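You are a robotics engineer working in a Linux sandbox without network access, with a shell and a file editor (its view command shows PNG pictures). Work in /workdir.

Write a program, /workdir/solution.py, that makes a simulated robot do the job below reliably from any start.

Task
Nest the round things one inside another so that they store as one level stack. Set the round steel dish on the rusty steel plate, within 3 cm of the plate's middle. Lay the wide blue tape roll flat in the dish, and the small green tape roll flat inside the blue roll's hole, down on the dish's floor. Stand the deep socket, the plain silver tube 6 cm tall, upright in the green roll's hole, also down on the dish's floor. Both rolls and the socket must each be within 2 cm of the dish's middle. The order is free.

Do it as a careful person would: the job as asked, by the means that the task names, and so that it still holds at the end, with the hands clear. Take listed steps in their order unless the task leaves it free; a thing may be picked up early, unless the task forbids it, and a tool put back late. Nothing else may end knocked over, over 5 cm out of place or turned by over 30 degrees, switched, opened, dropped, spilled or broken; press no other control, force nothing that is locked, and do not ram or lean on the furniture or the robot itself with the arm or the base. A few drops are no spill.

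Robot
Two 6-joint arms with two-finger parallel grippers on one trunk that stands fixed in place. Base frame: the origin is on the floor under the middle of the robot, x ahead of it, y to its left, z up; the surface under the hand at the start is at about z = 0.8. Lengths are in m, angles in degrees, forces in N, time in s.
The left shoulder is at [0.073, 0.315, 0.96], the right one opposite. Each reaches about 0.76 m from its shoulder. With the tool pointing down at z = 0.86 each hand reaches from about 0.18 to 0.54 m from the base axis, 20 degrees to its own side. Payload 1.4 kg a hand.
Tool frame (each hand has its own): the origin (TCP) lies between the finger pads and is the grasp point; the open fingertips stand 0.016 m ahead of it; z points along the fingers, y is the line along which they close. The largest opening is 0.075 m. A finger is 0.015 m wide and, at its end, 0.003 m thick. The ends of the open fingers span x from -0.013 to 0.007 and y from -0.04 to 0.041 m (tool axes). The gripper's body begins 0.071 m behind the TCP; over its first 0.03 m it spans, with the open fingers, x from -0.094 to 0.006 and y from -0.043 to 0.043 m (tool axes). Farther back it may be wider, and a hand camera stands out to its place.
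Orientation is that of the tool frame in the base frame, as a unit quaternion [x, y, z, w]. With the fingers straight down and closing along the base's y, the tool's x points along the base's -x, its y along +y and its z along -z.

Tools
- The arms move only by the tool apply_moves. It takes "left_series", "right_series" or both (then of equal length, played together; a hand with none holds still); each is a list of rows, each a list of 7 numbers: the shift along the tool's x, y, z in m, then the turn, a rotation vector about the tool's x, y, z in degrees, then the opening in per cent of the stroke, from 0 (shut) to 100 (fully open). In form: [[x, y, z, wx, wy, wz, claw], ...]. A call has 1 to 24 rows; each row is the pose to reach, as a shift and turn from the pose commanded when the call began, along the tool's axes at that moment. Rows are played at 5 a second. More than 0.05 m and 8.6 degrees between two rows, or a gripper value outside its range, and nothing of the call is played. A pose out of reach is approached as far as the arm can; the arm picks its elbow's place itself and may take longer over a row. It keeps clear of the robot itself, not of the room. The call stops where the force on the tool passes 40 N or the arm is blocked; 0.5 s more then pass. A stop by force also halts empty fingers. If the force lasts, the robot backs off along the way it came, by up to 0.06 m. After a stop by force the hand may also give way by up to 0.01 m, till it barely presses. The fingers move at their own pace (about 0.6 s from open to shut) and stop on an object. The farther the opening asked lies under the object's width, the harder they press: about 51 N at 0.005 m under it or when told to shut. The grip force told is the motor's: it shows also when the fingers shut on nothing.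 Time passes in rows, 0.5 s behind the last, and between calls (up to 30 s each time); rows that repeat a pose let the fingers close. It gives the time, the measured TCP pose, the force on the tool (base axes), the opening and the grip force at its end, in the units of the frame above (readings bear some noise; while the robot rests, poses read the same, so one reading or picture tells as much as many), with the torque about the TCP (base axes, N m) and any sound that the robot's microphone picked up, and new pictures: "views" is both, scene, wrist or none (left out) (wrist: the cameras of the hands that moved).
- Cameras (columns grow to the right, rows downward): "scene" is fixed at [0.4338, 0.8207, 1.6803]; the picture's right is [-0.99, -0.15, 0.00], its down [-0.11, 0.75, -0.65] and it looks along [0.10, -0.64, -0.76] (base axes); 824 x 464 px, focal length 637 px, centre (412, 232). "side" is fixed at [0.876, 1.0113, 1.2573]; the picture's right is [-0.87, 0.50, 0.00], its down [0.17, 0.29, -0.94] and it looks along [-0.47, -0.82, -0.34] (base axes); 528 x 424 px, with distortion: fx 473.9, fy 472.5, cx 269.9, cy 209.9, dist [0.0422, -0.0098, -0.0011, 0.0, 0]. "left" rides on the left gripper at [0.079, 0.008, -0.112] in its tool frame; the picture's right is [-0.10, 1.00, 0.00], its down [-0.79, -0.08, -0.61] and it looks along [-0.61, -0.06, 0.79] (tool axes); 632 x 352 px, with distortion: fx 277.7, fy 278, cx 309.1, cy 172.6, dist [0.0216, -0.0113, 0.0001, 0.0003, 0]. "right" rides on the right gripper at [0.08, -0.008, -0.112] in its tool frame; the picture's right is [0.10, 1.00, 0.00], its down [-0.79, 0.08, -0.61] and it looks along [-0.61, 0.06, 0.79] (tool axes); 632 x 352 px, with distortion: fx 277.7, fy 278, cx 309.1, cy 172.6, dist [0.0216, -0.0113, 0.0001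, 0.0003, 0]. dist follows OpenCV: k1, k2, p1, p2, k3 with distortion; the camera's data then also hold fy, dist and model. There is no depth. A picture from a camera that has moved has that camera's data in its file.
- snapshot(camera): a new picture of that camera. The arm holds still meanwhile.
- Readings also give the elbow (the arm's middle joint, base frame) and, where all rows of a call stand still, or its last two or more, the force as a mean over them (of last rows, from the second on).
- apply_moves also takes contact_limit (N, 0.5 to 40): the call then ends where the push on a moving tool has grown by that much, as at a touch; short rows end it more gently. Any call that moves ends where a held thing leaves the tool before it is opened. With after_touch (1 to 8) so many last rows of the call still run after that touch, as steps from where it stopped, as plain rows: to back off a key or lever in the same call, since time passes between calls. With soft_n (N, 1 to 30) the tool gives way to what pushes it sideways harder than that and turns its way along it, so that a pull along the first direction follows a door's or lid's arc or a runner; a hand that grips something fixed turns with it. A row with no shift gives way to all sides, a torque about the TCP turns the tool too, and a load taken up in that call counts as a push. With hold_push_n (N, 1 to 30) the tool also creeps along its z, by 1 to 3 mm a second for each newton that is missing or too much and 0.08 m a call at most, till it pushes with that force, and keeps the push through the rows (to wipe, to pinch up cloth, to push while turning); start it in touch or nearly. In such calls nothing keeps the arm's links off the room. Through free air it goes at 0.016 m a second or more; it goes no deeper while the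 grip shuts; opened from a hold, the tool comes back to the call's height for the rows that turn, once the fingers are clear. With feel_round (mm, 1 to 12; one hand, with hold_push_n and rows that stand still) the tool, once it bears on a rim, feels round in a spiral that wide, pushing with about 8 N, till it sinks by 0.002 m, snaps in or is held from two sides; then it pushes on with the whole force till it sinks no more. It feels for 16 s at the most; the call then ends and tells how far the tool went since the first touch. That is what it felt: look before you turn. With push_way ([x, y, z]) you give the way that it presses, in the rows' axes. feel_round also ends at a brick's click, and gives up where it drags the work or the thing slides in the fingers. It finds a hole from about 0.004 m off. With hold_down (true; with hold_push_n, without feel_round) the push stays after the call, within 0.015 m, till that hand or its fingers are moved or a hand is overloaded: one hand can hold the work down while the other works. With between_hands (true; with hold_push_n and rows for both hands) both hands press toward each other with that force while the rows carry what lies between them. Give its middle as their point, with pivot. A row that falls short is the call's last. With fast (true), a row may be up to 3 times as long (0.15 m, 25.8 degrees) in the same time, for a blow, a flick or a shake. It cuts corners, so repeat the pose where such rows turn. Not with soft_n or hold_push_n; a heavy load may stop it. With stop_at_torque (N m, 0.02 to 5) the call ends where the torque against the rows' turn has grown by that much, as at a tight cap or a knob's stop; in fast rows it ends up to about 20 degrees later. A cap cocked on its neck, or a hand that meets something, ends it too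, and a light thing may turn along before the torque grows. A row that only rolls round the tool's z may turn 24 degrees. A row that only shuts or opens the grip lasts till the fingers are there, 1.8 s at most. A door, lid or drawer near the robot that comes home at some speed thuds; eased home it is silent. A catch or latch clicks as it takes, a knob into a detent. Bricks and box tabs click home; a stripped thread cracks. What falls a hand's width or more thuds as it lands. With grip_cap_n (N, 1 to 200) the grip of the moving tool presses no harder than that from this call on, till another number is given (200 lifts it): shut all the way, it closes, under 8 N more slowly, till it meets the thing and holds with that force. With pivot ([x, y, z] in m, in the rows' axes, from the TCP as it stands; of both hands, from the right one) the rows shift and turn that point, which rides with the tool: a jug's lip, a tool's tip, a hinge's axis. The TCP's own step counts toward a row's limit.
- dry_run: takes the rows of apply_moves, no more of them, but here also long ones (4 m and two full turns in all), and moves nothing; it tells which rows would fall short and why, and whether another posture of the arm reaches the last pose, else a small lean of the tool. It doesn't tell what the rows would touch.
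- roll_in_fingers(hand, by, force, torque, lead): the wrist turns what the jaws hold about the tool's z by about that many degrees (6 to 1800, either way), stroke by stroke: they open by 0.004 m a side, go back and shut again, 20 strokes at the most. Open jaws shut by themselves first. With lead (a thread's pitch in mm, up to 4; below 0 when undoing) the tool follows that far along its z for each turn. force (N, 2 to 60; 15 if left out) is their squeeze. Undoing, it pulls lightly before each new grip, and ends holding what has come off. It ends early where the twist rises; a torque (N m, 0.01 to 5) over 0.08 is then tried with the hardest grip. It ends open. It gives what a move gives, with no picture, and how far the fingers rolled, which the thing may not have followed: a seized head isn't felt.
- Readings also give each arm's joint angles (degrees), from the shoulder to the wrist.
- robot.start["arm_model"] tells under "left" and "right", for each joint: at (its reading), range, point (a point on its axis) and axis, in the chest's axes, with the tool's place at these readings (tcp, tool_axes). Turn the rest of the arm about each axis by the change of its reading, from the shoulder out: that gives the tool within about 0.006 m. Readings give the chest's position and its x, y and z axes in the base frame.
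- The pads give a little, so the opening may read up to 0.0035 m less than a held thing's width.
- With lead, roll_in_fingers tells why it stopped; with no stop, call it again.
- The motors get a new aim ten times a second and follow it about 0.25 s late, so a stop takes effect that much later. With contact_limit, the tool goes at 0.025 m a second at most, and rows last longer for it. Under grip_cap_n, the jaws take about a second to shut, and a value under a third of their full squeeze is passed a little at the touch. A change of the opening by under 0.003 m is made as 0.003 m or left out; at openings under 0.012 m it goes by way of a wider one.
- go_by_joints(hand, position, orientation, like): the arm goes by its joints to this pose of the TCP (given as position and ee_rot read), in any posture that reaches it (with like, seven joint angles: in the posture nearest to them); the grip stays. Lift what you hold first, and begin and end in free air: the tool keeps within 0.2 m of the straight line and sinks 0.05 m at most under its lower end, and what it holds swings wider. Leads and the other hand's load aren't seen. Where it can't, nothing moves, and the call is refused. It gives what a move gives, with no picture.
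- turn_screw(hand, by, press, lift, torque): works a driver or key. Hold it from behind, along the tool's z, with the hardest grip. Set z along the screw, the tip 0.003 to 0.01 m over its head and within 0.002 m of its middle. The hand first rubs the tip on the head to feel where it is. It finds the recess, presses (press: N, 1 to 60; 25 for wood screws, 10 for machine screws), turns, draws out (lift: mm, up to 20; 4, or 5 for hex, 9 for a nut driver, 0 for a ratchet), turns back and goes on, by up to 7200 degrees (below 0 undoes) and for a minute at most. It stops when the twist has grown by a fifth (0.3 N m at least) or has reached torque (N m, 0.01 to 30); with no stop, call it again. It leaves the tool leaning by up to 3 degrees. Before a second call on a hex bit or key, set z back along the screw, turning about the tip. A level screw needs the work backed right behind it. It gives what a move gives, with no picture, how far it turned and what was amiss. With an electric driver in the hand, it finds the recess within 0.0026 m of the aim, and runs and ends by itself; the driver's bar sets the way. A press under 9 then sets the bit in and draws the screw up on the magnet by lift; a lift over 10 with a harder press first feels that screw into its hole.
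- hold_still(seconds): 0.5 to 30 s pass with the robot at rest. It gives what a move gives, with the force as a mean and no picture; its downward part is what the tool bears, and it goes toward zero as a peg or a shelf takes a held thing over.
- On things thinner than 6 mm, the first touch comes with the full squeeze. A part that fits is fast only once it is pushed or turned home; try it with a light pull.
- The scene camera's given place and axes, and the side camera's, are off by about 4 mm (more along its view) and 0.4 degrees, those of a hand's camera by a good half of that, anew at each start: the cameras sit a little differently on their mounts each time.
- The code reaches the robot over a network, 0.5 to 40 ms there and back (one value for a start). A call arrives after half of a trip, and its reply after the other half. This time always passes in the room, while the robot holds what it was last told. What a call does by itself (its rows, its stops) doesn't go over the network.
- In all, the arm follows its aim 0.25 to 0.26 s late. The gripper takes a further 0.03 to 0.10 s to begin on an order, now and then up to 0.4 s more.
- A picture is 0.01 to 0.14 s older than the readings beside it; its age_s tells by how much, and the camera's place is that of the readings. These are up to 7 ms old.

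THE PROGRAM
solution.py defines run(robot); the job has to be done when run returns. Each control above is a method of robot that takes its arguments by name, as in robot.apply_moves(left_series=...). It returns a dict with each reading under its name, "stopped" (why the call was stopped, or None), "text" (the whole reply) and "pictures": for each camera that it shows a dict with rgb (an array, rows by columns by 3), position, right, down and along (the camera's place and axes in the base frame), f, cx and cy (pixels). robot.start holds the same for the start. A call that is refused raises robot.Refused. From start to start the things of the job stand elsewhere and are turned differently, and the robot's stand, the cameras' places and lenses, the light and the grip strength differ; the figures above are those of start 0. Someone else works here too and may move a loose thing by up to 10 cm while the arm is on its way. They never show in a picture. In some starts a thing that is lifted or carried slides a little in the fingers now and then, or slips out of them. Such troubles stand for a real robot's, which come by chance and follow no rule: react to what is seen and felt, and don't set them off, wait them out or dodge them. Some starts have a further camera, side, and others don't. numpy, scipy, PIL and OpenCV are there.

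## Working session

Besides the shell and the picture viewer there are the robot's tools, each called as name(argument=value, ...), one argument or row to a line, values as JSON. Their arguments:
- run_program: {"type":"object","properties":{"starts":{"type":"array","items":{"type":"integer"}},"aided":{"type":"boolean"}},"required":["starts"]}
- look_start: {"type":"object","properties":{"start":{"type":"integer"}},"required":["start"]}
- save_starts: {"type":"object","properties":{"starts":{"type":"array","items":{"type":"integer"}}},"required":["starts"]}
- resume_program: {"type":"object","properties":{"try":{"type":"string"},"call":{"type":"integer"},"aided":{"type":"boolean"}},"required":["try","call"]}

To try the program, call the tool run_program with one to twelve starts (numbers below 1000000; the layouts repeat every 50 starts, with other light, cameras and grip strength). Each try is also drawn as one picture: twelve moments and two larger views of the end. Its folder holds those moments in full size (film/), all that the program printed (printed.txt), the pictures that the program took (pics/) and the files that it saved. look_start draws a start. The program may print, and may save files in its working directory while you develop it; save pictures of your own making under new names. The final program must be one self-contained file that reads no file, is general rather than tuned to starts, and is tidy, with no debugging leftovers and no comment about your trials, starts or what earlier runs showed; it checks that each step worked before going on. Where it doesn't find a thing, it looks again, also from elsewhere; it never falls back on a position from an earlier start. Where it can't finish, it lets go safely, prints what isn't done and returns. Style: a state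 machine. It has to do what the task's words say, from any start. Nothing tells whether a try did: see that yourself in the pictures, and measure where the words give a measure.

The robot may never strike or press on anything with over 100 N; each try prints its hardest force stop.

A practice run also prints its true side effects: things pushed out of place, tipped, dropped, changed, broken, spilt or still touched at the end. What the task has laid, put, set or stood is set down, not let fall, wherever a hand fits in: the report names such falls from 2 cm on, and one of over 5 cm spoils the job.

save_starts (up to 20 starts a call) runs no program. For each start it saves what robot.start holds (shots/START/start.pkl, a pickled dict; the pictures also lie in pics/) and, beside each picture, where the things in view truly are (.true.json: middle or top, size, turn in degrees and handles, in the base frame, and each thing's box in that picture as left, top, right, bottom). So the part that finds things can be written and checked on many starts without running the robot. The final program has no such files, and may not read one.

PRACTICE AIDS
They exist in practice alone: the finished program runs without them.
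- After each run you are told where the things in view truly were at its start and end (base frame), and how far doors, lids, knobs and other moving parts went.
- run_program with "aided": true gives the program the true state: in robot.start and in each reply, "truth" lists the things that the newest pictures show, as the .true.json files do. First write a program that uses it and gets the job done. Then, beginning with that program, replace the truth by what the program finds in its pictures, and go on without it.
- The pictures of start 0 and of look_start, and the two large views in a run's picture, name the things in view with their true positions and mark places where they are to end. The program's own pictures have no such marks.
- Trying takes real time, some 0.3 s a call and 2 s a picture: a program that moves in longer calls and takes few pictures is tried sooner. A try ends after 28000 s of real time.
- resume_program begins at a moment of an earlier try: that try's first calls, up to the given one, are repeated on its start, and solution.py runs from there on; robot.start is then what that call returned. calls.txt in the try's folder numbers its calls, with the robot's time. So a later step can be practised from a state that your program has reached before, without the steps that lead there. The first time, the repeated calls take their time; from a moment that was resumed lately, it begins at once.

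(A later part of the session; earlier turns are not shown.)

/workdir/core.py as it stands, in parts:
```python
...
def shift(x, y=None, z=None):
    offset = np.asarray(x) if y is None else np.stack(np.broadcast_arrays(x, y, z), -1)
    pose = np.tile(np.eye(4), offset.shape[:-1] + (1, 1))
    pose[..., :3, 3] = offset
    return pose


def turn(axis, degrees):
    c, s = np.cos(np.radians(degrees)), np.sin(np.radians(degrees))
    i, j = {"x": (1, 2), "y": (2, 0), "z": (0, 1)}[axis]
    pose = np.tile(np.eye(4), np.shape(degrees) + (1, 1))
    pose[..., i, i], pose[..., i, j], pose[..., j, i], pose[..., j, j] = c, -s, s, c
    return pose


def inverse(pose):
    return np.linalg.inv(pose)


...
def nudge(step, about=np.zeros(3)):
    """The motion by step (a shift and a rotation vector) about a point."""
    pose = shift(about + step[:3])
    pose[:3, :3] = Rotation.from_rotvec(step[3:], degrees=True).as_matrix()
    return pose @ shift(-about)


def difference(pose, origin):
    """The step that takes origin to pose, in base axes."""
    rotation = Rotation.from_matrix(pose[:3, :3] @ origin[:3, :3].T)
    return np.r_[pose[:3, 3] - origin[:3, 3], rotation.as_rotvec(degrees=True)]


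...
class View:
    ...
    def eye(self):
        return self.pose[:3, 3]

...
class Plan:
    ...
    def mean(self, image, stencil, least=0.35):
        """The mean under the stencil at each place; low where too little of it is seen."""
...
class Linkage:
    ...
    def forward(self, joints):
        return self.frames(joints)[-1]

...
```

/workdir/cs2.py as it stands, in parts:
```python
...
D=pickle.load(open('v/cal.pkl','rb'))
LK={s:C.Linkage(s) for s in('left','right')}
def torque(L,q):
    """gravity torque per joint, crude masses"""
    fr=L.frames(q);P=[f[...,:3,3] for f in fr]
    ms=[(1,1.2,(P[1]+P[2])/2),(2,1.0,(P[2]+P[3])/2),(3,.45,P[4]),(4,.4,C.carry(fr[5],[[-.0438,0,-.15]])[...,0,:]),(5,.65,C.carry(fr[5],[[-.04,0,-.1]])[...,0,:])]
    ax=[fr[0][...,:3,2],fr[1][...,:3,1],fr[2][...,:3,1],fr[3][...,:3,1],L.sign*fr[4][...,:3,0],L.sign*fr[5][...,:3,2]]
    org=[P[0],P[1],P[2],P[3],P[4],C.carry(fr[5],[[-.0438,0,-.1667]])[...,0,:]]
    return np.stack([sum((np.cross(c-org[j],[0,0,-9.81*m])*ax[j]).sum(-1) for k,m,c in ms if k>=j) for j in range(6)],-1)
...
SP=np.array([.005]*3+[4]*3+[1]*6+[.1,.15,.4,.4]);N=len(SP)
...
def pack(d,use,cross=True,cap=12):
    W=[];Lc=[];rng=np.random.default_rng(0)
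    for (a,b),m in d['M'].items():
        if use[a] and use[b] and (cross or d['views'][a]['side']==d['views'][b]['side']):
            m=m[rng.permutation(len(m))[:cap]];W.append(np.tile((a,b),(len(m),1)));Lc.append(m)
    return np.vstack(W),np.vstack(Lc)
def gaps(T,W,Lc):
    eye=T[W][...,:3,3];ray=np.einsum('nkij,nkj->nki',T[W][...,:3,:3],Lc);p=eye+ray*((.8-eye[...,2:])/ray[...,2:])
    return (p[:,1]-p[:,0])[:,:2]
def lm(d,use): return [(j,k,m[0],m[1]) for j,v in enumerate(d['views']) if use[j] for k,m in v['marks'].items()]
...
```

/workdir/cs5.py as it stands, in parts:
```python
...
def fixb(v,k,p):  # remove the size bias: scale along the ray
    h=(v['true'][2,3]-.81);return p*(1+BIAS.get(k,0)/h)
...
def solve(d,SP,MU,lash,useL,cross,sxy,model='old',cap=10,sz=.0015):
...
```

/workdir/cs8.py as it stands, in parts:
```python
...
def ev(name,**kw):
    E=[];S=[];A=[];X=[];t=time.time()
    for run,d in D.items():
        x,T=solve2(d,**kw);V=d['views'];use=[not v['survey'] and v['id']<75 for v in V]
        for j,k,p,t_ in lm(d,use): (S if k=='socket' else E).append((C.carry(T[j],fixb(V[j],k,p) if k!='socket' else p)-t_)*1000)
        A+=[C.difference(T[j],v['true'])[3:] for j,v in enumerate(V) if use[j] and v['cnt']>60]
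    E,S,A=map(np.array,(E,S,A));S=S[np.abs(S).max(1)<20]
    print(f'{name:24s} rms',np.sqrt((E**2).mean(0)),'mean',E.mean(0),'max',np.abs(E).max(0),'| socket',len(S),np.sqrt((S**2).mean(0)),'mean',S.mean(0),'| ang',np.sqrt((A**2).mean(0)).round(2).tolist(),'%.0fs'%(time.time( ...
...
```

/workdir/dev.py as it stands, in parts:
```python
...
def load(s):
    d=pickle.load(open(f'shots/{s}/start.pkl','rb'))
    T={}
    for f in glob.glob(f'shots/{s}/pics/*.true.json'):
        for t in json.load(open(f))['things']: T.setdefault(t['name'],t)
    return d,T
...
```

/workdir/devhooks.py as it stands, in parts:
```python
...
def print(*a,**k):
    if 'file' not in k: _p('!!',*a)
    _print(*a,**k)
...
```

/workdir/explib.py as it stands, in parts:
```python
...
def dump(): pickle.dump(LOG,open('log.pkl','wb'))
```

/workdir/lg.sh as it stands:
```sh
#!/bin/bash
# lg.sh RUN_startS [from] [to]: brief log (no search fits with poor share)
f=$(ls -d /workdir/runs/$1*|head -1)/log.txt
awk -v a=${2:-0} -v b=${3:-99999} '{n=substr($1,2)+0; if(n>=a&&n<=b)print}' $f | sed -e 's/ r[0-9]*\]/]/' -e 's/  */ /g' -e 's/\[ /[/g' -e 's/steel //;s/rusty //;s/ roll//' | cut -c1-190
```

```bash
cd /workdir && cat > cs9.py <<'E'
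from cs5 import *
# truth-anchored fit with extra parameters, per-view play; reports cost
def frames(L,q,e):
    q=np.moveaxis(q,-1,0);S,T=C.shift,C.turn
    return S(L.base)@T('z',L.sign*q[0])@S(.02,0,0)@T('y',q[1])@S(0,0,.264)@T('y',q[2])@S(-.06,0,.245)@T('y',q[3])@S(0,0,.0738)@S(e[16],0,0)@T('x',L.sign*(q[4]-90))@T('z',L.sign*q[5])@S(.0438,0,.1667)
def solve3(d,SP,lash):
    V=d['views'];use=[v['id']<75 and v['cnt']>60 for v in V];W,Lc=pack(d,use,1,6);n=len(SP);iv=np.flatnonzero(use)
    raw=np.array([v['raw'] for v in V]);Q=np.array([v['q'] for v in V]);side=np.array([v['side']=='right' for v in V])
    Lm=[(j,k,fixb(V[j],k,p),t) for j,k,p,t in lm(d,use) if k!='socket'];rng_=np.linalg.norm(Lc,axis=-1).mean(1)[:,None]
    J_=np.array([l[0] for l in Lm]);P_=np.array([l[2] for l in Lm]);Z=np.array([l[3] for l in Lm])
    def cam(x):
        play=np.zeros(Q.shape);play[iv]=x[2*n:].reshape(-1,6)*lash;T=raw.copy()
        for k,(s,L) in enumerate(LK.items()):
            i=side==k;e=x[k*n:k*n+n]*SP;q=Q[i]+e[6:12]+torque(L,Q[i])*np.r_[0,e[12:16],0]+play[i]
            T[i]=frames(L,q,e)@C.nudge(e[:6])@C.shift(-d['err'][s][1])@C.inverse(L.forward(Q[i]))@raw[i]
        return T
    def res(x):
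        T=cam(x);return np.r_[(gaps(T,W,Lc)/rng_).ravel()/.003,((np.einsum('nij,nj->ni',T[J_,:3,:3],P_)+T[J_,:3,3])-Z).ravel()/.0007]
    x=np.zeros(2*n+6*len(iv))
    for sc in (60,20,8,4,3,3):
        r=res(x);J=np.array([(res(x+dl)-r)*1e3 for dl in 1e-3*np.eye(len(x))]).T;w=1/(1+(r/sc)**2)
        H=J.T@(J*w[:,None])+np.eye(len(x));x-=np.linalg.solve(H,J.T@(w*r)+x)
    r=res(x);play=x[2*n:].reshape(-1,6)*lash
    return x[:2*n].reshape(2,n)*SP,play,(9*np.log1p((r/3)**2)).sum()+x@x+np.linalg.slogdet(H)[1],[V[j] for j in iv]
if __name__=='__main__':
  np.set_printoptions(precision=2)
  S0=np.array([.004,.0015,.0015]+[.3]*3+[1,1.5,1,2.5,2.5,2.5]+[.05,.05,.3,.3,.004])
  def go(name,SP,lash,show=0):
    R=[solve3(d,SP,np.array(lash)) for d in D.values()];X=np.vstack([r[0] for r in R]);X[:,[0,1,2,16]]*=1000
    print(name,[round(r[2]) for r in R],round(sum(r[2] for r in R)),'play sd',np.vstack([r[1] for r in R]).std(0))
    if show: print(X);print(X.mean(0));print(X.std(0))
    return R
  R=go('base',S0,[.3]*6,1)
  go('lash b',S0,[.3,.1,.1,.3,.3,.3]);go('lash c',S0,[.15]*6);go('lash d',S0,[.15,.05,.05,.15,.15,.15])
  pickle.dump(R,open('v/cs9.pkl','wb'))
E
time python3 cs9.py
```

```text
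base [1649, 2064, 1200, 1590, 1264, 1619] 9386 play sd [0.26 0.24 0.24 0.17 0.27 0.21]
[[ 0.65  0.32  0.54 -0.11 -0.17  0.02  0.92 -0.81  0.47 -0.72  1.98 -1.93  0.03  0.01  0.21 -0.01 -0.48]
 [-3.22  0.63  1.08 -0.02 -0.17 -0.02  0.43  0.63  0.05  2.11  2.34  0.06 -0.02  0.01 -0.23 -0.01 -5.24]
 [-0.11  0.48  0.75  0.2  -0.39 -0.04 -0.77 -0.17  0.45  0.82 -1.04  1.72 -0.    0.02 -0.08  0.   -3.46]
 [-3.69 -1.23  2.64 -0.84  0.19  0.05 -0.64  1.7   0.02  4.04  1.08  1.23 -0.1   0.03 -0.65  0.1  -9.64]
 [-0.21 -0.39  1.63 -0.26 -0.06  0.05  1.35 -0.12  0.29 -0.11  2.85 -2.44 -0.02  0.02  0.09 -0.01 -0.93]
 [-0.44 -0.22 -0.44 -0.05 -0.02  0.01 -0.47 -0.14  0.55  0.57 -0.21  0.14  0.    0.02  0.06  0.   -2.26]
 [-2.5   0.03  0.58  0.07  0.01  0.03 -0.2   0.49 -0.16  2.52  0.04 -2.05 -0.02  0.01 -0.46  0.05 -4.55]
 [-0.15  0.52 -0.55 -0.04 -0.25 -0.01  0.02 -0.11  0.05 -0.2   0.38  0.66  0.02  0.01  0.14 -0.01  2.82]
 [-1.31  0.3  -0.16 -0.08 -0.17  0.02  0.38 -0.44  0.33 -0.21  0.74 -1.87  0.04  0.01  0.19 -0.02  0.69]
 [ 1.47  1.35 -1.14  0.26 -0.03 -0.01  0.9  -0.29  0.25 -0.63  2.55  2.45  0.02  0.    0.29  0.02 -0.06]
 [ 1.81  0.47 -1.81 -0.04 -0.05 -0.03 -0.2  -0.6  -0.19 -3.27 -1.45  1.14  0.02 -0.01  0.81  0.04 12.37]
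 [ 0.13  0.92  1.39  0.04  0.07 -0.06  0.89 -0.91  0.38 -0.74  1.56 -2.12  0.04  0.    0.27  0.02 -0.02]]
[-0.63  0.26  0.37 -0.07 -0.09  0.    0.22 -0.06  0.21  0.35  0.9  -0.25  0.    0.01  0.05  0.01 -0.9 ]
[1.67 0.64 1.2  0.27 0.15 0.03 0.67 0.69 0.24 1.8  1.35 1.67 0.04 0.01 0.36 0.03 5.09]
lash b [1648, 2226, 1247, 1604, 1247, 1692] 9663 play sd [0.26 0.14 0.09 0.19 0.28 0.21]
lash c [1620, 2258, 1321, 1608, 1221, 1679] 9706 play sd [0.2  0.17 0.15 0.12 0.23 0.15]
lash d [1680, 2560, 1413, 1661, 1239, 1860] 10414 play sd [0.2  0.08 0.05 0.14 0.24 0.15]
real	0m54.890s
user	1m9.879s
sys	0m0.235s
```

```bash
cd /workdir && cat > cs10.py <<'E'
from cs5 import *
import cs9,sys
def mk(kind):
    def frames(L,q,e):
        T=L.forward(q)
        if kind=='wrist': T[...,:3,:3]=L.forward(q+np.r_[0,0,0,e[16:19]])[...,:3,:3]
        if kind=='base': T[...,:3,:3]=C.nudge(np.r_[0,0,0,e[16:19]])[:3,:3]@T[...,:3,:3]
        if kind=='head': H=C.turn('z',L.sign*q[...,0])[...,:3,:3];T[...,:3,:3]=H@C.nudge(np.r_[0,0,0,e[16:19]])[:3,:3]@np.swapaxes(H,-1,-2)@T[...,:3,:3]
        if kind=='tool': T=T@C.nudge(np.r_[0,0,0,e[16:19]])
        return T
    return frames
np.set_printoptions(precision=2)
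S0=np.array([.002,.0015,.0015]+[.3]*3+[.4,.5,.4,.5,.5,.5]+[.04,.04,.2,.2]+[2.5]*3)
for kind in sys.argv[1:]:
    cs9.frames=mk(kind)
    R=[cs9.solve3(d,S0,np.array([.3]*6)) for d in D.values()];X=np.vstack([r[0] for r in R]);X[:,:3]*=1000
    print(kind,[round(r[2]) for r in R],round(sum(r[2] for r in R)),'play sd',np.vstack([r[1] for r in R]).std(0));print(X.mean(0));print(X.std(0))
    pickle.dump(R,open(f'v/cs10{kind}.pkl','wb'))
E
export OMP_NUM_THREADS=1; (python3 cs10.py wrist base > v/o1.txt &  python3 cs10.py head tool > v/o2.txt; wait); cat v/o1.txt v/o2.txt
```

```text
wrist [1632, 2060, 1200, 1582, 1244, 1587] 9306 play sd [0.25 0.25 0.24 0.19 0.27 0.21]
[-0.39  0.42  0.43 -0.09 -0.08  0.01 -0.01 -0.06  0.17  0.11  0.27 -0.05 -0.    0.01  0.03  0.    0.26  0.59 -0.42]
[0.95 1.05 1.22 0.21 0.16 0.02 0.32 0.26 0.15 0.41 0.38 0.15 0.02 0.01 0.19 0.02 1.52 1.24 1.71]
base [1668, 2062, 1188, 1607, 1250, 1630] 9405 play sd [0.21 0.22 0.22 0.24 0.3  0.24]
[-0.79  0.25  0.16 -0.1  -0.03  0.14  0.08  0.1   0.04  0.35  0.54 -0.17  0.    0.01  0.04  0.   -0.36 -0.18 -0.07]
[1.64 0.66 1.01 0.16 0.13 0.36 0.42 0.47 0.17 0.67 0.82 1.07 0.02 0.01 0.18 0.03 0.68 1.32 0.44]
head [1658, 2062, 1226, 1589, 1263, 1604] 9403 play sd [0.25 0.25 0.24 0.19 0.26 0.21]
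[-0.44  0.28  0.48 -0.08 -0.07  0.14  0.01 -0.08  0.17  0.12  0.35 -0.23  0.    0.01  0.03  0.   -0.39  0.25 -0.02]
[0.77 0.66 1.17 0.22 0.15 0.38 0.5  0.28 0.14 0.39 0.55 1.14 0.02 0.01 0.18 0.01 0.91 1.54 0.62]
tool [1713, 2193, 1226, 1617, 1279, 1762] 9790 play sd [0.28 0.27 0.27 0.22 0.32 0.22]
[-0.78  0.57  0.03 -0.   -0.    0.01  0.19  0.1   0.04  0.32  0.79 -0.03  0.    0.01  0.05  0.   -0.03 -0.06  0.57]
[3.2  0.88 1.05 0.01 0.01 0.02 0.6  0.86 0.35 1.28 1.14 0.14 0.01 0.01 0.16 0.04 0.43 0.45 1.48]
```

```bash
cd /workdir && cat > cs11.py <<'E'
from cs5 import *
def solve2(d,SP,lash,useL,cross,cap=10,sz=.0015,sg=.003,MU=0):
    V=d['views'];use=[v['survey'] for v in V];W,Lc=pack(d,use,cross,cap);n=len(SP);iv=np.flatnonzero(use)
    raw=np.array([v['raw'] for v in V]);Q=np.array([v['q'] for v in V]);side=np.array([v['side']=='right' for v in V])
    Lm=[(j,k,fixb(V[j],k,p),t) for j,k,p,t in lm(d,use) if k!='socket'];rng_=np.linalg.norm(Lc,axis=-1).mean(1)[:,None]
    J_=np.array([l[0] for l in Lm]);P_=np.array([l[2] for l in Lm]);Z=np.array([l[3][2] for l in Lm])
    def cam(x):
        play=np.zeros(Q.shape);play[iv]=x[2*n:].reshape(-1,6)*lash;T=raw.copy()
        for k,(s,L) in enumerate(LK.items()):
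            i=side==k;e=MU+x[k*n:k*n+n]*SP;q=Q[i]+e[6:12]+play[i];H=L.forward(q);H[:,:3,:3]=L.forward(q+np.r_[0,0,0,e[12:15]])[:,:3,:3]
            T[i]=H@C.nudge(e[:6])@C.shift(-d['err'][s][1])@C.inverse(L.forward(Q[i]))@raw[i]
        return T
    def res(x):
        T=cam(x);r=(gaps(T,W,Lc)/rng_).ravel()/sg
        return np.r_[r,((np.einsum('nij,nj->ni',T[J_,:3,:3],P_)+T[J_,:3,3])[:,2]-Z)/sz*useL]
    x=np.zeros(2*n+6*len(iv));m=len(x) if lash else 2*n
    for sc in (60,20,8,4,3):
        r=res(x);Jr=np.zeros((len(r),len(x)))
        for i in range(m): Jr[:,i]=(res(x+1e-3*np.eye(len(x))[i])-r)*1e3
        w=1/(1+(r/sc)**2)**2
        x-=np.linalg.solve(Jr.T@(Jr*w[:,None])+np.eye(len(x)),Jr.T@(w*r)+x)
    x[2*n:]=0;return x,cam(x)
import cs8;cs8.solve2=solve2;ev=cs8.ev
SP=np.array([.0012]*3+[.25]*3+[.35,.3,.2,.4,.4,.3]+[2.5]*3);b=dict(SP=SP,lash=0,useL=0,cross=0)
ev('plain',**b);ev('sg.01',**dict(b,sg=.01));ev('sg.03',**dict(b,sg=.03));ev('sg.06',**dict(b,sg=.06))
ev('lash',**dict(b,lash=.25));ev('lash cross',**dict(b,lash=.25,cross=1));ev('lash cross L',**dict(b,lash=.25,cross=1,useL=1))
S2=SP*np.r_[[.6]*12,1,1,1];ev('tight sg.03',**dict(b,SP=S2,sg=.03));ev('tight lash',**dict(b,SP=S2,lash=.25));ev('tight lash cross',**dict(b,SP=S2,lash=.25,cross=1))
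MU=np.r_[0,0,0,0,0,0,0,0,.2,.1,0,0,0,0,0];ev('tight lash mu',**dict(b,SP=S2,lash=.25,MU=MU));ev('tight sg.03 mu',**dict(b,SP=S2,sg=.03,MU=MU))
S3=SP*np.r_[[.01]*12,1,1,1];ev('wrist only',**dict(b,SP=S3,sg=.03,MU=MU))
E
python3 cs11.py
```

```text
plain                    rms [9.6 5.1 2.5] mean [-5.3 -0.9  1.2] max [19.4 13.3  5.9] | socket 14 [4.9 5.1 2.8] mean [ 1.  -0.2 -0.1] | ang [0.58, 0.41, 0.46] 1s
sg.01                    rms [9.  3.9 2.4] mean [-4.8  0.2  0.8] max [20.1  9.8  6.6] | socket 15 [5.3 4.7 5.1] mean [ 0.4 -0.1  1. ] | ang [0.63, 0.45, 0.4] 1s
sg.03                    rms [6.6 3.8 2.3] mean [-3.1  1.3  0.3] max [17.4 10.4  6.1] | socket 15 [4.9 4.8 5. ] mean [1.4 0.1 1.7] | ang [0.62, 0.74, 0.54] 1s
sg.06                    rms [4.9 4.6 2.5] mean [-2.   1.6  0.1] max [14.2 12.6  7.5] | socket 15 [5.2 5.4 5.2] mean [2.  0.  1.9] | ang [0.56, 0.89, 0.65] 1s
lash                     rms [4.4 4.2 2.4] mean [-0.5  1.1  0.6] max [13.1 12.3  6.9] | socket 15 [6.  4.8 5.3] mean [3.2 0.1 2.8] | ang [0.44, 0.25, 0.34] 3s
lash cross               rms [4.  4.3 1.9] mean [-0.1  0.6  0.3] max [10.5 11.3  5.8] | socket 14 [6.4 3.3 3.3] mean [5.  1.5 2.3] | ang [0.44, 0.2, 0.36] 3s
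lash cross L             rms [4.  4.3 1.9] mean [-0.1  0.6  0.6] max [10.3 11.2  5.4] | socket 15 [7.2 5.9 5.4] mean [3.7 0.1 3.4] | ang [0.44, 0.2, 0.36] 3s
tight sg.03              rms [5.3 4.4 2.5] mean [-2.2  1.6  0.1] max [14.9 12.   7.9] | socket 15 [5.1 5.3 5.1] mean [1.9 0.  1.8] | ang [0.63, 0.98, 0.64] 1s
tight lash               rms [3.3 4.6 3. ] mean [0.1 1.2 1. ] max [10.7 14.5  9.1] | socket 15 [6.  5.1 6. ] mean [ 3.1 -0.   3.2] | ang [0.45, 0.28, 0.34] 3s
tight lash cross         rms [3.  4.1 2.4] mean [0.5 1.  0.7] max [ 8.9 11.   7.3] | socket 15 [7.  5.4 5.6] mean [3.7 0.5 3.4] | ang [0.45, 0.24, 0.31] 3s
tight lash mu            rms [3.4 4.3 2.8] mean [-0.8  1.1  0.3] max [11.5 13.9  9.3] | socket 15 [5.7 5.1 5.5] mean [2.6 0.1 2.1] | ang [0.43, 0.28, 0.33] 3s
tight sg.03 mu           rms [5.6 4.1 2.4] mean [-2.8  1.5 -0.3] max [15.4 11.6  7.6] | socket 15 [4.9 5.3 5.1] mean [1.4 0.2 1.3] | ang [0.62, 0.9, 0.62] 1s
wrist only               rms [4.1 4.9 3.6] mean [-1.7  1.6 -0.2] max [11.9 15.4 12.2] | socket 15 [5.4 6.  5. ] mean [ 1.8 -0.   0.9] | ang [0.66, 1.14, 0.75] 1s
```

```bash
cd /workdir && ./lg.sh 008_start3 55 125 | grep -v "share 0.[0-6]" | sed -e 's/ dq .*//' -e 's/moved \[[^]]*\] //' | head -90 | awk 'NR>3' | cut -c1-150
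```

```text
[60 t122] travel left [395.9 103.6 970.1] tilt 10
[61 t122] fit dish [61] at [449.7 72.3 812.6] slope 0.1 share 0.87 shown 0.92 TRUE err [1.6 2.3 0.6] 0
[61 t122] == CHOOSE dish
[61 t122] == PLAN green
[62 t126] travel left [586.8 258.9 908.8] tilt 31
[63 t126] fit green [63] at [672.4 230.6 799.5] slope 0.1 share 0.98 shown 1.00 TRUE err [3.3 4.6 -0. ] 0
[63 t126] == DRAG green
[64 t130] travel left [670.6 230. 852.7] tilt 35
[65 t130] fit green [65] at [671.8 226.7 800.6] slope 0.5 share 0.98 shown 0.98 TRUE err [2.7 0.7 1.1] 0
[67 t133] settled [669.4 226.3 838.3] err [-0.6 -0.9 -0.1 -0.1 0.5 0.1]
[73 t145] travel left [543.5 242.2 892.7] tilt 20
[74 t145] fit green [74] at [601.9 233.5 799.6] slope 0.4 share 0.97 shown 1.00 TRUE err [0.9 1.4 0.1] 0
[74 t145] == PLAN green
[74 t145] plan left cost 6.0 tilt 25 spot None q [7.6 55.3 61.5 39.2 92.1 3.2]
[74 t145] == GRASP green
[75 t147] travel left [597. 231.3 866.6] tilt 26
[76 t147] fit green [76] at [602.2 233. 799.8] slope 0.5 share 0.95 shown 1.00 TRUE err [1.1 1. 0.3] 0
[77 t149] settled [596.4 233. 840.8] err [-0.8 0.3 0.5 -0. -0.2 0.3]
[80 t153] settled [596.4 233. 818.3] err [-0.3 0.7 -0.7 -0.1 0.1 -0.2]
[81 t154] grip 0.0 width 0.0608
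[82 t156] settled [596.4 233. 863.3] err [0.1 0.9 -4.2 -0.3 0.1 -0.2]
[83 t156] wide green [83] at [602.2 234.1 841.5] slope 0.4 share 0.98 shown 0.86 TRUE err [2.1 4.2 1. ] 0
[83 t156] == PLACE green
[85 t163] travel left [444.5 74. 889.6] tilt 25
[85 t163] settled [444.6 74.8 888.7] err [-0.1 -0.8 0.9 -0.1 0.1 -0.2]
[86 t163] wide green [86] at [449.5 70.9 872. ] slope 0.3 share 1.00 shown 0.87 TRUE err [1.4 1. -0.5] 0
[86 t163] fit dish [86] at [449.4 71.2 811.8] slope 0.3 share 0.96 shown 0.52 TRUE err [1.3 1.3 -0.2] 0
[87 t165] settled [444.4 74.2 871.6] err [-0.1 0.5 0. 0.2 0.1 -0.1]
[88 t165] wide green [88] at [450. 71.8 854.2] slope 0.3 share 0.94 shown 0.86 TRUE err [2. 1.8 -0.3] 1
[88 t165] fit dish [88] at [449.7 72. 811.9] slope 0.3 share 0.99 shown 0.60 TRUE err [1.7 2.1 -0.1] 0
[91 t169] settled [444.1 74.9 867.4] err [-0.8 0. -1.6 0.1 -0.2 -0.2]
[92 t170] settled [444.1 74.9 848.4] err [-1.2 -0.6 -1.2 -0.1 0.2 0.2]
[95 t174] grip 0.075 width 0.0749
[96 t177] == CHECK green
[97 t179] travel left [419.1 88.3 926. ] tilt 10
[98 t179] fit green [98] at [449.3 72. 826.1] slope 0.4 share 0.92 shown 1.00 TRUE err [1.2 3. 0.6] 0
[98 t179] == CHOOSE green
[98 t179] == PLAN blue
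[99 t184] travel left [258.2 416.8 976.1] tilt 21
[100 t189] travel right [384.1 -171.8 924. ] tilt 10
[101 t189] fit blue [101] at [487.6 -86.8 801.6] slope 0.7 share 0.93 shown 0.79 TRUE err [-5.5 2.1 2.1] 0
[102 t193] travel right [414.1 37.1 918.9] tilt 20
[103 t193] fit green [103] at [439.9 73.1 829.5] slope 1.1 share 0.91 shown 1.00 TRUE err [-8.2 4.1 4. ] 0
[103 t193] plan right cost 3.7 tilt 20 spot None q [32.4 41.8 84.4 31.3 90.2 0.6]
[103 t193] == GRASP blue
[104 t195] travel right [455.6 -51.6 867.7] tilt 20
[105 t195] fit blue [105] at [483. -92.4 806.2] slope 0.5 share 1.00 shown 0.84 TRUE err [-10. -3.5 6.7] 0
[106 t197] settled [451.2 -57.6 852.6] err [0. -0.4 -1.2 -0.1 0.1 -0. ]
[107 t198] settled [451.2 -57.6 830.1] err [-0.1 -0.1 0.2 -0.1 0.1 0. ]
[108 t200] grip 0.0 width 0.0184
[109 t202] settled [451.2 -57.6 875.1] err [-2.1 -1.1 -2.2 -0.2 0.6 0.1]
[110 t202] wide blue [110] at [479.9 -93.5 848.8] slope 0.7 share 1.00 shown 0.73 TRUE err [-9. -3.5 7.3] 1
[110 t202] == PLACE blue
[111 t206] travel right [393.4 83.7 895.4] tilt 20
[111 t206] settled [394.7 84.4 894.6] err [-1.3 -0.6 0.8 0.1 0.2 -0.3]
[112 t206] wide blue [112] at [438.5 70.2 871.3] slope 4.1 share 1.00 shown 0.73 TRUE err [-8.4 -1.9 8.7] 5
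[112 t206] fit green [112] at [442.7 73.5 829.5] slope 1.1 share 0.80 shown 0.14 TRUE err [-5.5 4.4 4. ] 0
[113 t207] settled [394.4 84.4 878.5] err [-0.6 -0.3 -3. -0.6 0.3 0.2]
[114 t207] wide blue [114] at [438.9 72.8 851. ] slope 0.6 share 1.00 shown 0.74 TRUE err [-6.1 -4.1 9.5] 1
[114 t207] fit green [114] at [445.9 72.5 830. ] slope 1.1 share 1.00 shown 0.40 TRUE err [-2.3 2.4 4.5] 0
[119 t213] settled [400.8 83.7 874.4] err [0.3 0.8 2.6 0.4 -0.2 0. ]
[125 t222] settled [400.8 83.7 855.4] err [0.4 2.4 11.5 0.9 -0.8 -0.2]
```

```bash
cd /workdir && cat > cs12.py <<'E'
from cs2 import *
np.set_printoptions(precision=2)
R=pickle.load(open('v/cs10wrist.pkl','rb'));rows=[];Y=[];G=[]
for g,((run,d),(e,play,c,V)) in enumerate(zip(D.items(),R)):
    PL,_=pickle.load(open(run+'/play.pkl','rb'))
    for v,pl in zip(V,play):
        p=[p for p in PL if p['side']==v['side'] and p['n']<v['id']][-1]
        rows.append(np.r_[np.sign(p['aims'][-1]-p['aims'][len(p['aims'])*3//4]),(v['q']-[20,25,90,50,90,0])/30]);Y.append(pl);G.append((2*g+(v['side']=='right'),*e[int(v['side']=='right')][16:19]))
X=np.c_[np.array(rows),np.ones(len(rows))];Y=np.array(Y);G=np.array(G)
B=np.linalg.lstsq(X,Y,rcond=None)[0];print('rows: dir1..6,q1..6,1; cols play');print(B);print(Y.std(0),(Y-X@B).std(0));print(np.corrcoef(Y.T))
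# interaction of wrist errors with posture
Z=np.hstack([X[:,6:]*G[:,k,None] for k in (1,2,3)]);Z=np.hstack([X,Z]);B=np.linalg.lstsq(Z,Y,rcond=None)[0];print((Y-Z@B).std(0))
# per arm linear in posture
r=[]
for g in set(G[:,0]):
    i=G[:,0]==g;A=X[i][:,[6,7,8,10,11,12]];r.append((Y[i]-A@np.linalg.lstsq(A,Y[i],rcond=None)[0])*np.sqrt(i.sum()/(i.sum()-6)))
print(np.vstack(r).std(0))
E
python3 cs12.py
```

```text
rows: dir1..6,q1..6,1; cols play
[[-0.16  0.03  0.01 -0.02  0.06 -0.02]
 [-0.05  0.01  0.07 -0.05 -0.03 -0.06]
 [-0.06  0.09  0.06 -0.11  0.01 -0.1 ]
 [ 0.01  0.09 -0.04 -0.07  0.04  0.01]
 [ 0.05 -0.01 -0.02  0.02 -0.04  0.07]
 [ 0.03  0.    0.06 -0.01 -0.02 -0.02]
 [-0.04  0.11  0.04 -0.02  0.29 -0.09]
 [-0.12  0.18 -0.38 -0.14  0.13 -0.01]
 [-0.18  0.14 -0.34 -0.17  0.09 -0.05]
 [-0.11 -0.03 -0.19 -0.07  0.02 -0.01]
 [-0.08 -0.21 -0.06  0.04 -0.39 -0.09]
 [ 0.02  0.05 -0.02 -0.02  0.09  0.02]
 [ 0.03  0.02 -0.01  0.    0.01 -0.  ]]
[0.25 0.25 0.24 0.19 0.27 0.21] [0.21 0.22 0.21 0.18 0.18 0.19]
[[ 1.    0.15 -0.32  0.06  0.1   0.75]
 [ 0.15  1.   -0.25 -0.63  0.38  0.06]
 [-0.32 -0.25  1.   -0.19 -0.24 -0.43]
 [ 0.06 -0.63 -0.19  1.   -0.02  0.09]
 [ 0.1   0.38 -0.24 -0.02  1.   -0.1 ]
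 [ 0.75  0.06 -0.43  0.09 -0.1   1.  ]]
[0.11 0.11 0.12 0.11 0.13 0.1 ]
[0.13 0.15 0.16 0.16 0.09 0.1 ]
```

```bash
cd /workdir && cat > cs13.py <<'E'
from cs2 import *
import cs9
np.set_printoptions(precision=1)
R=pickle.load(open('v/cs10wrist.pkl','rb'))
for (run,d),(e,play,c,V) in zip(D.items(),R):
  for k,(s,L) in enumerate(LK.items()):
    if (run[9:],s) not in (('start1','right'),('start5','left'),('start10','left')): continue
    ee=e[k];print(run,s,ee[16:19]);out=[]
    for v,pl in zip(V,play):
        if v['side']!=s: continue
        q=v['q']+ee[6:12]+torque(L,v['q'])*np.r_[0,ee[12:16],0]+pl;T=L.forward(q);T[:3,:3]=L.forward(q+np.r_[0,0,0,ee[16:19]])[:3,:3];T=T@C.nudge(ee[:6])
        F=L.forward(v['q']);df=C.difference(T,F);H=C.turn('z',-L.sign*v['q'][0])[:3,:3];p=H@(F[:3,3]-L.base)
        out.append((180-v['q'][1:4].sum(),f"tilt {180-v['q'][1:4].sum():4.0f} q {v['q'].round().astype(int)} r,z {(p[[0,2]]*1000).round().astype(int)} dp {H@df[:3]*1000} dw {H@df[3:]}"))
    for _,o in sorted(out): print('  ',o)
E
python3 cs13.py
```

```text
runs/009_start1 right [ 3.2 -0.1  1.4]
   tilt   -0 q [ 17  43  61  76  90 -39] r,z [419 -49] dp [-3.2 -3.8 -1. ] dw [-0.7  4.6 -1.8]
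   tilt    0 q [22 49 50 80 90 39] r,z [440 -49] dp [-3.9 -6.9 -3.5] dw [-0.9  3.9 -1.7]
   tilt   10 q [17 20 98 52 90  0] r,z [352 -57] dp [-3.3 -7.  -3.5] dw [-0.2  4.7 -2.1]
   tilt   14 q [37 43 63 59 90  0] r,z [471 -64] dp [ -7.3 -12.5  -6.6] dw [-0.1  5.3 -2. ]
   tilt   15 q [37 33 71 61 89 -3] r,z [437 -26] dp [ -7.  -12.4  -5.5] dw [-0.2  5.3 -2.1]
   tilt   16 q [13 24 87 54 90 -3] r,z [399 -31] dp [-3.2 -3.2 -5.2] dw [-0.   4.9 -1.8]
   tilt   21 q [ 14  17 110  32  68 -43] r,z [385 -82] dp [-4.3 -4.2 -9.3] dw [-0.2  6.1 -1.7]
   tilt   22 q [ 33  23 102  34 111  42] r,z [416 -82] dp [ -4.9 -12.4  -8.7] dw [ 0.3  4.  -1.8]
   tilt   24 q [ 22  -4 106  54  98  19] r,z [314  33] dp [-3.4 -7.9 -8.9] dw [ 0.5  4.6 -2. ]
   tilt   24 q [ 32  13  97  46  83 -22] r,z [392  -6] dp [-6.2 -8.9 -9. ] dw [ 0.1  5.7 -1.7]
   tilt   28 q [ 49  16 105  31 109  35] r,z [414 -51] dp [ -8.4 -15.3 -10.4] dw [ 0.4  4.4 -1.8]
   tilt   35 q [ 19  12 122  12  90   0] r,z [394 -88] dp [ -2.5  -7.7 -12.5] dw [ 0.8  5.2 -1.9]
   tilt   35 q [ 13   1 123  21  90  -3] r,z [366 -45] dp [ -1.6  -3.8 -12.5] dw [ 0.9  5.3 -1.6]
runs/009_start10 left [ 0.4  1.8 -2.9]
   tilt   -0 q [  8  16 102  62  90 -39] r,z [303 -49] dp [2.1 1.8 1. ] dw [ 2.6 -0.3 -3.5]
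   tilt   -0 q [16 19 99 63 90 39] r,z [315 -49] dp [-0.2  2.1 -2.1] dw [ 3.1 -0.2 -3.7]
   tilt   -0 q [23 22 94 64 90  0] r,z [323 -50] dp [ 1.4  3.6 -1. ] dw [ 3.3 -0.2 -3.6]
   tilt   10 q [ -7   4 117  49  89   0] r,z [276 -59] dp [-1.2  1.2 -0.6] dw [ 2.9 -0.1 -3.1]
   tilt   10 q [ 47  11 103  56  87   3] r,z [317 -30] dp [ 1.2  6.  -4.9] dw [ 4.3  0.3 -3.2]
   tilt   11 q [-13   5 103  61  87   3] r,z [295   0] dp [-2.3 -0.3 -1.4] dw [ 2.9 -0.  -3.4]
   tilt   15 q [ 36  13 108  44  90   0] r,z [341 -61] dp [ 0.7  4.9 -3.3] dw [ 4.3  0.2 -2.9]
   tilt   18 q [-21 -13 117  57  80 -19] r,z [251  13] dp [-2.1  0.5 -2.5] dw [ 3.  -0.4 -2.9]
   tilt   19 q [ 40  -8 119  50  80 -19] r,z [272 -12] dp [ 1.8  4.4 -5.2] dw [ 4.6 -0.3 -2.9]
   tilt   19 q [  3  -8 137  33  66 -49] r,z [261 -81] dp [ 1.8  1.4 -3.5] dw [ 3.6 -1.3 -2.6]
   tilt   21 q [-30 -11 127  42  66 -40] r,z [270 -31] dp [-1.7 -0.7 -3.7] dw [ 2.7 -1.  -2.6]
   tilt   22 q [ 31  -4 128  35  66 -39] r,z [294 -57] dp [ 2.8  3.4 -5.4] dw [ 4.5 -1.1 -2.4]
   tilt   30 q [-1 47 58 44 87  3] r,z [550 -59] dp [-1.7 -1.8  0.1] dw [ 3.9  0.2 -1.7]
   tilt   34 q [ -9  55  55  36  64 -28] r,z [585 -90] dp [ 0.2 -5.4 -2.1] dw [ 3.5 -1.  -1.5]
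runs/009_start5 left [-3.3 -1.5  1.5]
   tilt   -0 q [18 43 61 76 90  0] r,z [408 -50] dp [ 0.7 -2.6 -1.3] dw [-1.5 -3.6  1.4]
   tilt   -0 q [  6  37  71  72  90 -39] r,z [395 -50] dp [-0.1 -0.7  0.1] dw [-1.6 -3.7  1.6]
   tilt   -0 q [13 39 67 74 90 39] r,z [404 -49] dp [ 1.8 -2.1  0.4] dw [-1.4 -3.7  1.2]
   tilt    7 q [ 3 17 90 67 92 -1] r,z [334  -5] dp [ 1.4 -2.1  1.8] dw [-1.8 -3.9  1. ]
   tilt   10 q [-6 24 93 53 89 -1] r,z [372 -57] dp [1.5 1.6 4.1] dw [-1.7 -4.   1.3]
   tilt   12 q [ 52  38  52  79 105  38] r,z [442  25] dp [  1.6 -10.5  -0.6] dw [-1.6 -3.8  0.8]
   tilt   15 q [30 30 84 51 90  0] r,z [421 -62] dp [ 0.2 -5.2  2.5] dw [-1.7 -3.6  0.8]
   tilt   15 q [  9  -1 107  58  99  19] r,z [292   9] dp [ 1.  -2.3  3.9] dw [-1.8 -4.1  1. ]
   tilt   15 q [  2 -11 108  68  92  -1] r,z [240  46] dp [ 0.3 -2.1  4.2] dw [-1.8 -4.1  0.8]
   tilt   16 q [41 46 55 63 92 -1] r,z [488 -46] dp [-0.4 -7.5  0.9] dw [-1.6 -3.6  0.8]
   tilt   22 q [ 31  14 114  31 111  43] r,z [373 -81] dp [ 1.2 -4.5  4.4] dw [-1.8 -4.1  0.5]
   tilt   24 q [ 35  26  88  42  81 -20] r,z [446 -44] dp [-1.7 -8.5  4.8] dw [-1.6 -3.4  0.3]
   tilt   36 q [14 42 70 31 91 -2] r,z [553 -58] dp [-3.5 -0.4  8.7] dw [-1.7 -3.6  0.3]
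```

```bash
cd /workdir && cat > cs14.py <<'E'
from cs5 import *
import cs9,sys
Q0=np.array([0,26.8,93.2,59.7,90,0])
def frames(L,q,e):
    off=e[6:12]+torque(L,Q0)*np.r_[0,e[12:16],0]*0
    return C.shift(e[16:19]+L.forward(Q0)[:3,3]-L.forward(Q0+off)[:3,3])@L.forward(q)
np.set_printoptions(precision=2)
S0=np.array([.001]*3+[.3]*3+[.7,.7,.7,2.5,2.5,2.5]+[.04,.04,.2,.2]+[.003]*3)
cs9.frames=frames
for lash in sys.argv[1:]:
    R=[cs9.solve3(d,S0,np.array([float(lash)]*6)) for d in D.values()];X=np.vstack([r[0] for r in R]);X[:,[0,1,2,16,17,18]]*=1000
    print(lash,[round(r[2]) for r in R],round(sum(r[2] for r in R)),'play sd',np.vstack([r[1] for r in R]).std(0))
    if lash=='.1': print(X)
    print(X.mean(0));print(X.std(0))
    pickle.dump(R,open(f'v/cs14{lash}.pkl','wb'))
E
export OMP_NUM_THREADS=1; (python3 cs14.py .3 .1 > v/o1.txt &  python3 cs14.py .05 .02 > v/o2.txt; wait); cat v/o1.txt v/o2.txt
```

```text
.3 [1592, 1852, 1129, 1521, 1238, 1454] 8786 play sd [0.13 0.1  0.1  0.09 0.25 0.12]
[-0.14  0.1  -0.17 -0.02 -0.09  0.    0.17 -0.16  0.05  0.55  0.87 -0.29  0.01  0.01  0.09  0.   -0.82  0.12  0.23]
[0.34 0.39 0.36 0.12 0.17 0.03 0.32 0.16 0.19 1.97 1.4  1.91 0.01 0.   0.03 0.01 0.67 1.05 0.64]
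.1 [1483, 1763, 1317, 1419, 1190, 1323] 8495 play sd [0.11 0.07 0.06 0.05 0.16 0.08]
[[ 0.29  1.3  -0.51  0.03 -0.23 -0.06  0.48 -0.25  0.42 -1.1   2.01 -2.32  0.02  0.01  0.23  0.03  0.82 -0.02  1.04]
 [-0.62 -0.07  0.37  0.02 -0.27 -0.    0.42 -0.28  0.2   2.36  2.33 -0.03  0.02  0.01  0.22  0.01 -1.39 -0.62  2.12]
 [ 0.66 -0.07 -0.94  0.05 -0.54 -0.03 -0.57 -0.54  0.19  1.32 -1.13  1.95  0.02  0.01  0.38 -0.04  0.61 -0.98  0.87]
 [-0.73 -0.27  1.19 -0.31  0.25  0.05  0.47 -0.4   0.2   4.7   0.81  2.22  0.02  0.01  0.34  0.07 -0.75 -0.61  1.78]
 [ 0.22  0.2  -0.98  0.05 -0.28  0.03  0.63 -0.49  0.27  0.45  3.09 -3.04 -0.    0.01  0.37 -0.19 -0.11  0.18 -1.05]
 [-0.28  0.15 -0.6  -0.    0.   -0.01 -0.12 -0.52  0.17  1.04 -0.2   0.34  0.03  0.02  0.28  0.02 -0.53 -0.15  0.6 ]
 [ 0.39 -0.51 -1.14 -0.08 -0.09  0.07  0.14 -0.32  0.34  2.47 -0.05 -1.75  0.02  0.01  0.27  0.07 -0.22  1.57  2.02]
 [ 0.61  0.48 -0.79 -0.03 -0.42 -0.02  0.12 -0.88  0.39  0.09  0.3   0.79  0.07  0.01  0.18  0.04  0.41 -0.02  2.76]
 [-0.95  0.83 -0.8  -0.06 -0.3  -0.02  0.04 -0.36  0.29 -0.05  0.74 -2.2   0.04  0.01  0.21 -0.01 -0.9   0.56  0.79]
 [-0.02  0.32 -1.41  0.27 -0.1  -0.    0.39 -0.19  0.13 -0.72  2.41  1.89  0.03  0.02  0.33 -0.   -1.1  -1.16  0.2 ]
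 [-0.77 -0.98 -0.66  0.03 -0.1   0.07 -0.44 -0.21 -0.33 -3.36 -1.61  1.02  0.03 -0.    0.29  0.06  0.84  2.45  0.18]
 [-0.01  0.3   0.28 -0.19  0.05 -0.06  0.16 -0.66  0.32 -0.86  1.49 -2.87  0.04  0.    0.29  0.05  0.25 -0.29  1.81]]
[-0.1   0.14 -0.5  -0.02 -0.17  0.    0.14 -0.43  0.22  0.53  0.85 -0.33  0.03  0.01  0.28  0.01 -0.17  0.07  1.09]
[0.54 0.57 0.71 0.13 0.21 0.04 0.36 0.2  0.19 1.98 1.4  1.9  0.02 0.01 0.06 0.07 0.74 1.   1.01]
.05 [1590, 1929, 1866, 1505, 1314, 1392] 9595 play sd [0.09 0.06 0.05 0.03 0.1  0.06]
[ 0.14  0.1  -0.71 -0.04 -0.17  0.    0.14 -0.75  0.41  0.51  0.79 -0.37  0.05  0.01  0.41 -0.    0.49  0.16  2.23]
[0.68 0.58 0.89 0.14 0.21 0.04 0.37 0.26 0.23 1.99 1.41 1.89 0.02 0.02 0.11 0.17 0.82 0.91 1.42]
.02 [2051, 2764, 3033, 1958, 1743, 1800] 13349 play sd [0.06 0.03 0.03 0.02 0.04 0.03]
[ 0.2   0.07 -0.78 -0.07 -0.11  0.01  0.19 -1.26  0.7   0.55  0.68 -0.36  0.08 -0.    0.51 -0.06  1.03  0.4   3.77]
[0.9  0.57 0.98 0.19 0.23 0.04 0.39 0.37 0.41 2.03 1.45 1.84 0.02 0.05 0.19 0.31 1.05 0.87 1.85]
```

```bash
cd /workdir && cat > cs15.py <<'E'
from cs2 import *
np.set_printoptions(precision=2)
R=pickle.load(open('v/cs14.3.pkl','rb'));rows=[];Y=[];G=[];TQ=[];Q=[]
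for g,((run,d),(e,play,c,V)) in enumerate(zip(D.items(),R)):
    PL,_=pickle.load(open(run+'/play.pkl','rb'))
    for v,pl in zip(V,play):
        p=[p for p in PL if p['side']==v['side'] and p['n']<v['id']][-1];t=torque(LK[v['side']],v['q']);TQ.append(t);Q.append(v['q'])
        rows.append(np.r_[np.sign(p['aims'][-1]-p['aims'][len(p['aims'])*3//4]),t[1]-8.6,t[3]-.4,t[4],np.tanh(t[4]/.03),np.tanh(t[3]/.1)-.8]);Y.append(pl);G.append(2*g+(v['side']=='right'))
X=np.array(rows);Y=np.array(Y);G=np.array(G);TQ=np.array(TQ);Q=np.array(Q)
for g in set(G): X[G==g]-=X[G==g].mean(0);Y[G==g]-=Y[G==g].mean(0)
B=np.linalg.lstsq(X,Y,rcond=None)[0];print('rows: dir1..6,t2,t4,t5,sgn5,sgn4; cols play');print(B);print(Y.std(0),(Y-X@B).std(0))
i=np.argsort(TQ[:,4]);print(np.c_[TQ[i,4],Q[i,4],Y[i,4]][::6].T)
s=np.radians(Q[:,1:4].sum(1));A=np.c_[np.ones(len(s)),np.sin(s)];print('t4',np.linalg.lstsq(A,TQ[:,3],rcond=None)[0]);
E
python3 cs15.py
```

```text
rows: dir1..6,t2,t4,t5,sgn5,sgn4; cols play
[[-0.13  0.02  0.03 -0.    0.08 -0.  ]
 [-0.03 -0.01  0.    0.   -0.03 -0.04]
 [-0.03  0.06  0.03 -0.03  0.07 -0.08]
 [ 0.    0.03  0.01 -0.02  0.06 -0.01]
 [ 0.02 -0.   -0.03  0.02 -0.06  0.03]
 [ 0.01  0.    0.02 -0.02 -0.01 -0.01]
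 [-0.01  0.02  0.01 -0.    0.03 -0.01]
 [ 0.04 -0.1   0.1   0.11  0.08 -0.06]
 [-0.01 -0.58  0.07  0.3  -0.44  0.76]
 [ 0.01  0.05 -0.02 -0.01  0.06 -0.05]
 [-0.02  0.04  0.04  0.08 -0.   -0.05]]
[0.13 0.1  0.1  0.09 0.25 0.12] [0.08 0.08 0.08 0.07 0.23 0.1 ]
[[ -0.16  -0.15  -0.11  -0.07  -0.06  -0.05  -0.02  -0.02  -0.01  -0.01  -0.    -0.    -0.    -0.     0.     0.     0.     0.     0.01   0.01   0.02   0.02   0.02   0.07   0.15   0.16]
 [112.   110.9  104.6  100.28  98.31  96.68  90.33  90.    89.71  91.49  90.5   90.4   90.19  90.11  89.99  89.7   89.59  89.5   88.91  90.2   88.    89.7   87.31  80.09  69.21  67.72]
 [  0.02  -0.06   0.2   -0.01   0.38  -0.17  -0.16  -0.06   0.01   0.01  -0.26   0.28  -0.07   0.27  -0.17   0.28   0.05  -0.53  -0.14  -0.03   0.21   0.12  -0.58  -0.68   0.04  -0.04]]
t4 [-0.02  1.57]
```

```bash
cd /workdir && cat > cs16.py <<'E'
from cs5 import *
Q0=np.array([0,26.8,93.2,59.7,90,0])
def off(q,e,SAG): return e[:6]+np.sin(np.radians(np.cumsum(q*[0,1,1,1,0,0],-1)))*SAG
def solve2(d,SP,lash,cross=0,cap=10,sg=.003,SAG=np.array([0,.25,0,.45,0,0])):
    V=d['views'];use=[v['survey'] for v in V];W,Lc=pack(d,use,cross,cap);n=len(SP);iv=np.flatnonzero(use)
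    raw=np.array([v['raw'] for v in V]);Q=np.array([v['q'] for v in V]);side=np.array([v['side']=='right' for v in V])
    rng_=np.linalg.norm(Lc,axis=-1).mean(1)[:,None]
    def cam(x):
        play=np.zeros(Q.shape);play[iv]=x[2*n:].reshape(-1,6)*lash;T=raw.copy()
        for k,(s,L) in enumerate(LK.items()):
            i=side==k;e=x[k*n:k*n+n]*SP
            H=C.shift(L.forward(Q0)[:3,3]-L.forward(Q0+off(Q0,e,SAG))[:3,3])@L.forward(Q[i]+off(Q[i],e,SAG)+play[i])
            T[i]=H@C.nudge(e[6:12])@C.shift(-d['err'][s][1])@C.inverse(L.forward(Q[i]))@raw[i]
        return T
    def res(x): return (gaps(cam(x),W,Lc)/rng_).ravel()/sg
    x=np.zeros(2*n+6*len(iv));m=len(x) if np.any(lash) else 2*n
    for sc in (60,20,8,4,3):
        r=res(x);Jr=np.zeros((len(r),len(x)))
        for i in range(m): Jr[:,i]=(res(x+1e-3*np.eye(len(x))[i])-r)*1e3
        w=1/(1+(r/sc)**2)**2
        x-=np.linalg.solve(Jr.T@(Jr*w[:,None])+np.eye(len(x)),Jr.T@(w*r)+x)
    x[2*n:]=0;return x,cam(x)
import cs8;cs8.solve2=solve2;ev=cs8.ev
SP=np.array([.35,.25,.25,2.5,2,2.5]+[.001]*3+[.25]*3);b=dict(SP=SP,lash=0)
ev('plain',**b);ev('sg.01',**dict(b,sg=.01));ev('sg.02',**dict(b,sg=.02))
l=np.array([.15,.08,.08,.08,.2,.1]);ev('lash',**dict(b,lash=l));ev('lash cross',**dict(b,lash=l,cross=1));ev('lash .12',**dict(b,lash=.12));ev('lash .2',**dict(b,lash=.2))
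ev('lash nosag',**dict(b,lash=l,SAG=np.zeros(6)));ev('lash sag2',**dict(b,lash=l,SAG=np.array([0,.4,0,.6,0,0])))
ev('lash J1 .15',**dict(b,lash=l,SP=SP*np.r_[.4,[1]*11]))
E
python3 cs16.py
```

```text
plain                    rms [2.5 2.5 2.4] mean [-0.3 -0.6  1.4] max [8.3 7.2 6.5] | socket 15 [8.1 4.9 4.3] mean [ 2.6 -0.5  0.7] | ang [0.41, 0.46, 0.5] 1s
sg.01                    rms [2.5 2.3 1.9] mean [-0.5 -0.3  0.5] max [8.8 7.  4.8] | socket 15 [7.9 5.  4.4] mean [ 2.5 -0.4 -0.1] | ang [0.36, 0.65, 0.46] 1s
sg.02                    rms [2.4 2.2 2. ] mean [-0.4 -0.  -0.2] max [9.4 8.1 5.7] | socket 15 [8.1 5.2 4.7] mean [ 2.8 -0.4 -0.7] | ang [0.33, 0.75, 0.45] 1s
lash                     rms [2.7 2.4 1.7] mean [ 0.9 -0.1  0.4] max [10.1  7.6  5.2] | socket 15 [7.9 5.1 4.2] mean [ 3.1 -0.5  1.2] | ang [0.35, 0.28, 0.54] 3s
lash cross               rms [2.2 2.3 1.5] mean [ 1.   0.1 -0.1] max [10.   8.2  4.5] | socket 15 [7.7 6.4 4.4] mean [3.4 0.4 1.3] | ang [0.38, 0.15, 0.3] 3s
lash .12                 rms [2.7 2.4 1.7] mean [ 0.9 -0.   0.4] max [10.2  7.4  5.5] | socket 15 [7.9 5.1 4.2] mean [ 3.1 -0.4  1.1] | ang [0.34, 0.29, 0.49] 4s
lash .2                  rms [2.7 2.5 1.7] mean [ 1.1 -0.   0.2] max [10.2  7.4  5.4] | socket 15 [8.1 5.2 4.3] mean [ 3.4 -0.6  1.1] | ang [0.36, 0.28, 0.53] 5s
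lash nosag               rms [3.  2.6 1.7] mean [ 1.6 -0.1  0.6] max [11.   8.   5.1] | socket 15 [8.5 5.3 5.2] mean [ 4.3 -0.8  3.1] | ang [0.39, 0.26, 0.56] 4s
lash sag2                rms [2.6 2.3 1.8] mean [ 0.7 -0.1  0.3] max [9.9 7.4 5.3] | socket 15 [7.8 5.1 4. ] mean [ 2.7 -0.4  0.4] | ang [0.34, 0.3, 0.54] 4s
lash J1 .15              rms [2.7 2.4 1.7] mean [ 0.9 -0.1  0.4] max [10.1  7.6  5.2] | socket 15 [7.9 5.1 4.2] mean [ 3.1 -0.5  1.2] | ang [0.35, 0.28, 0.54] 4s
```

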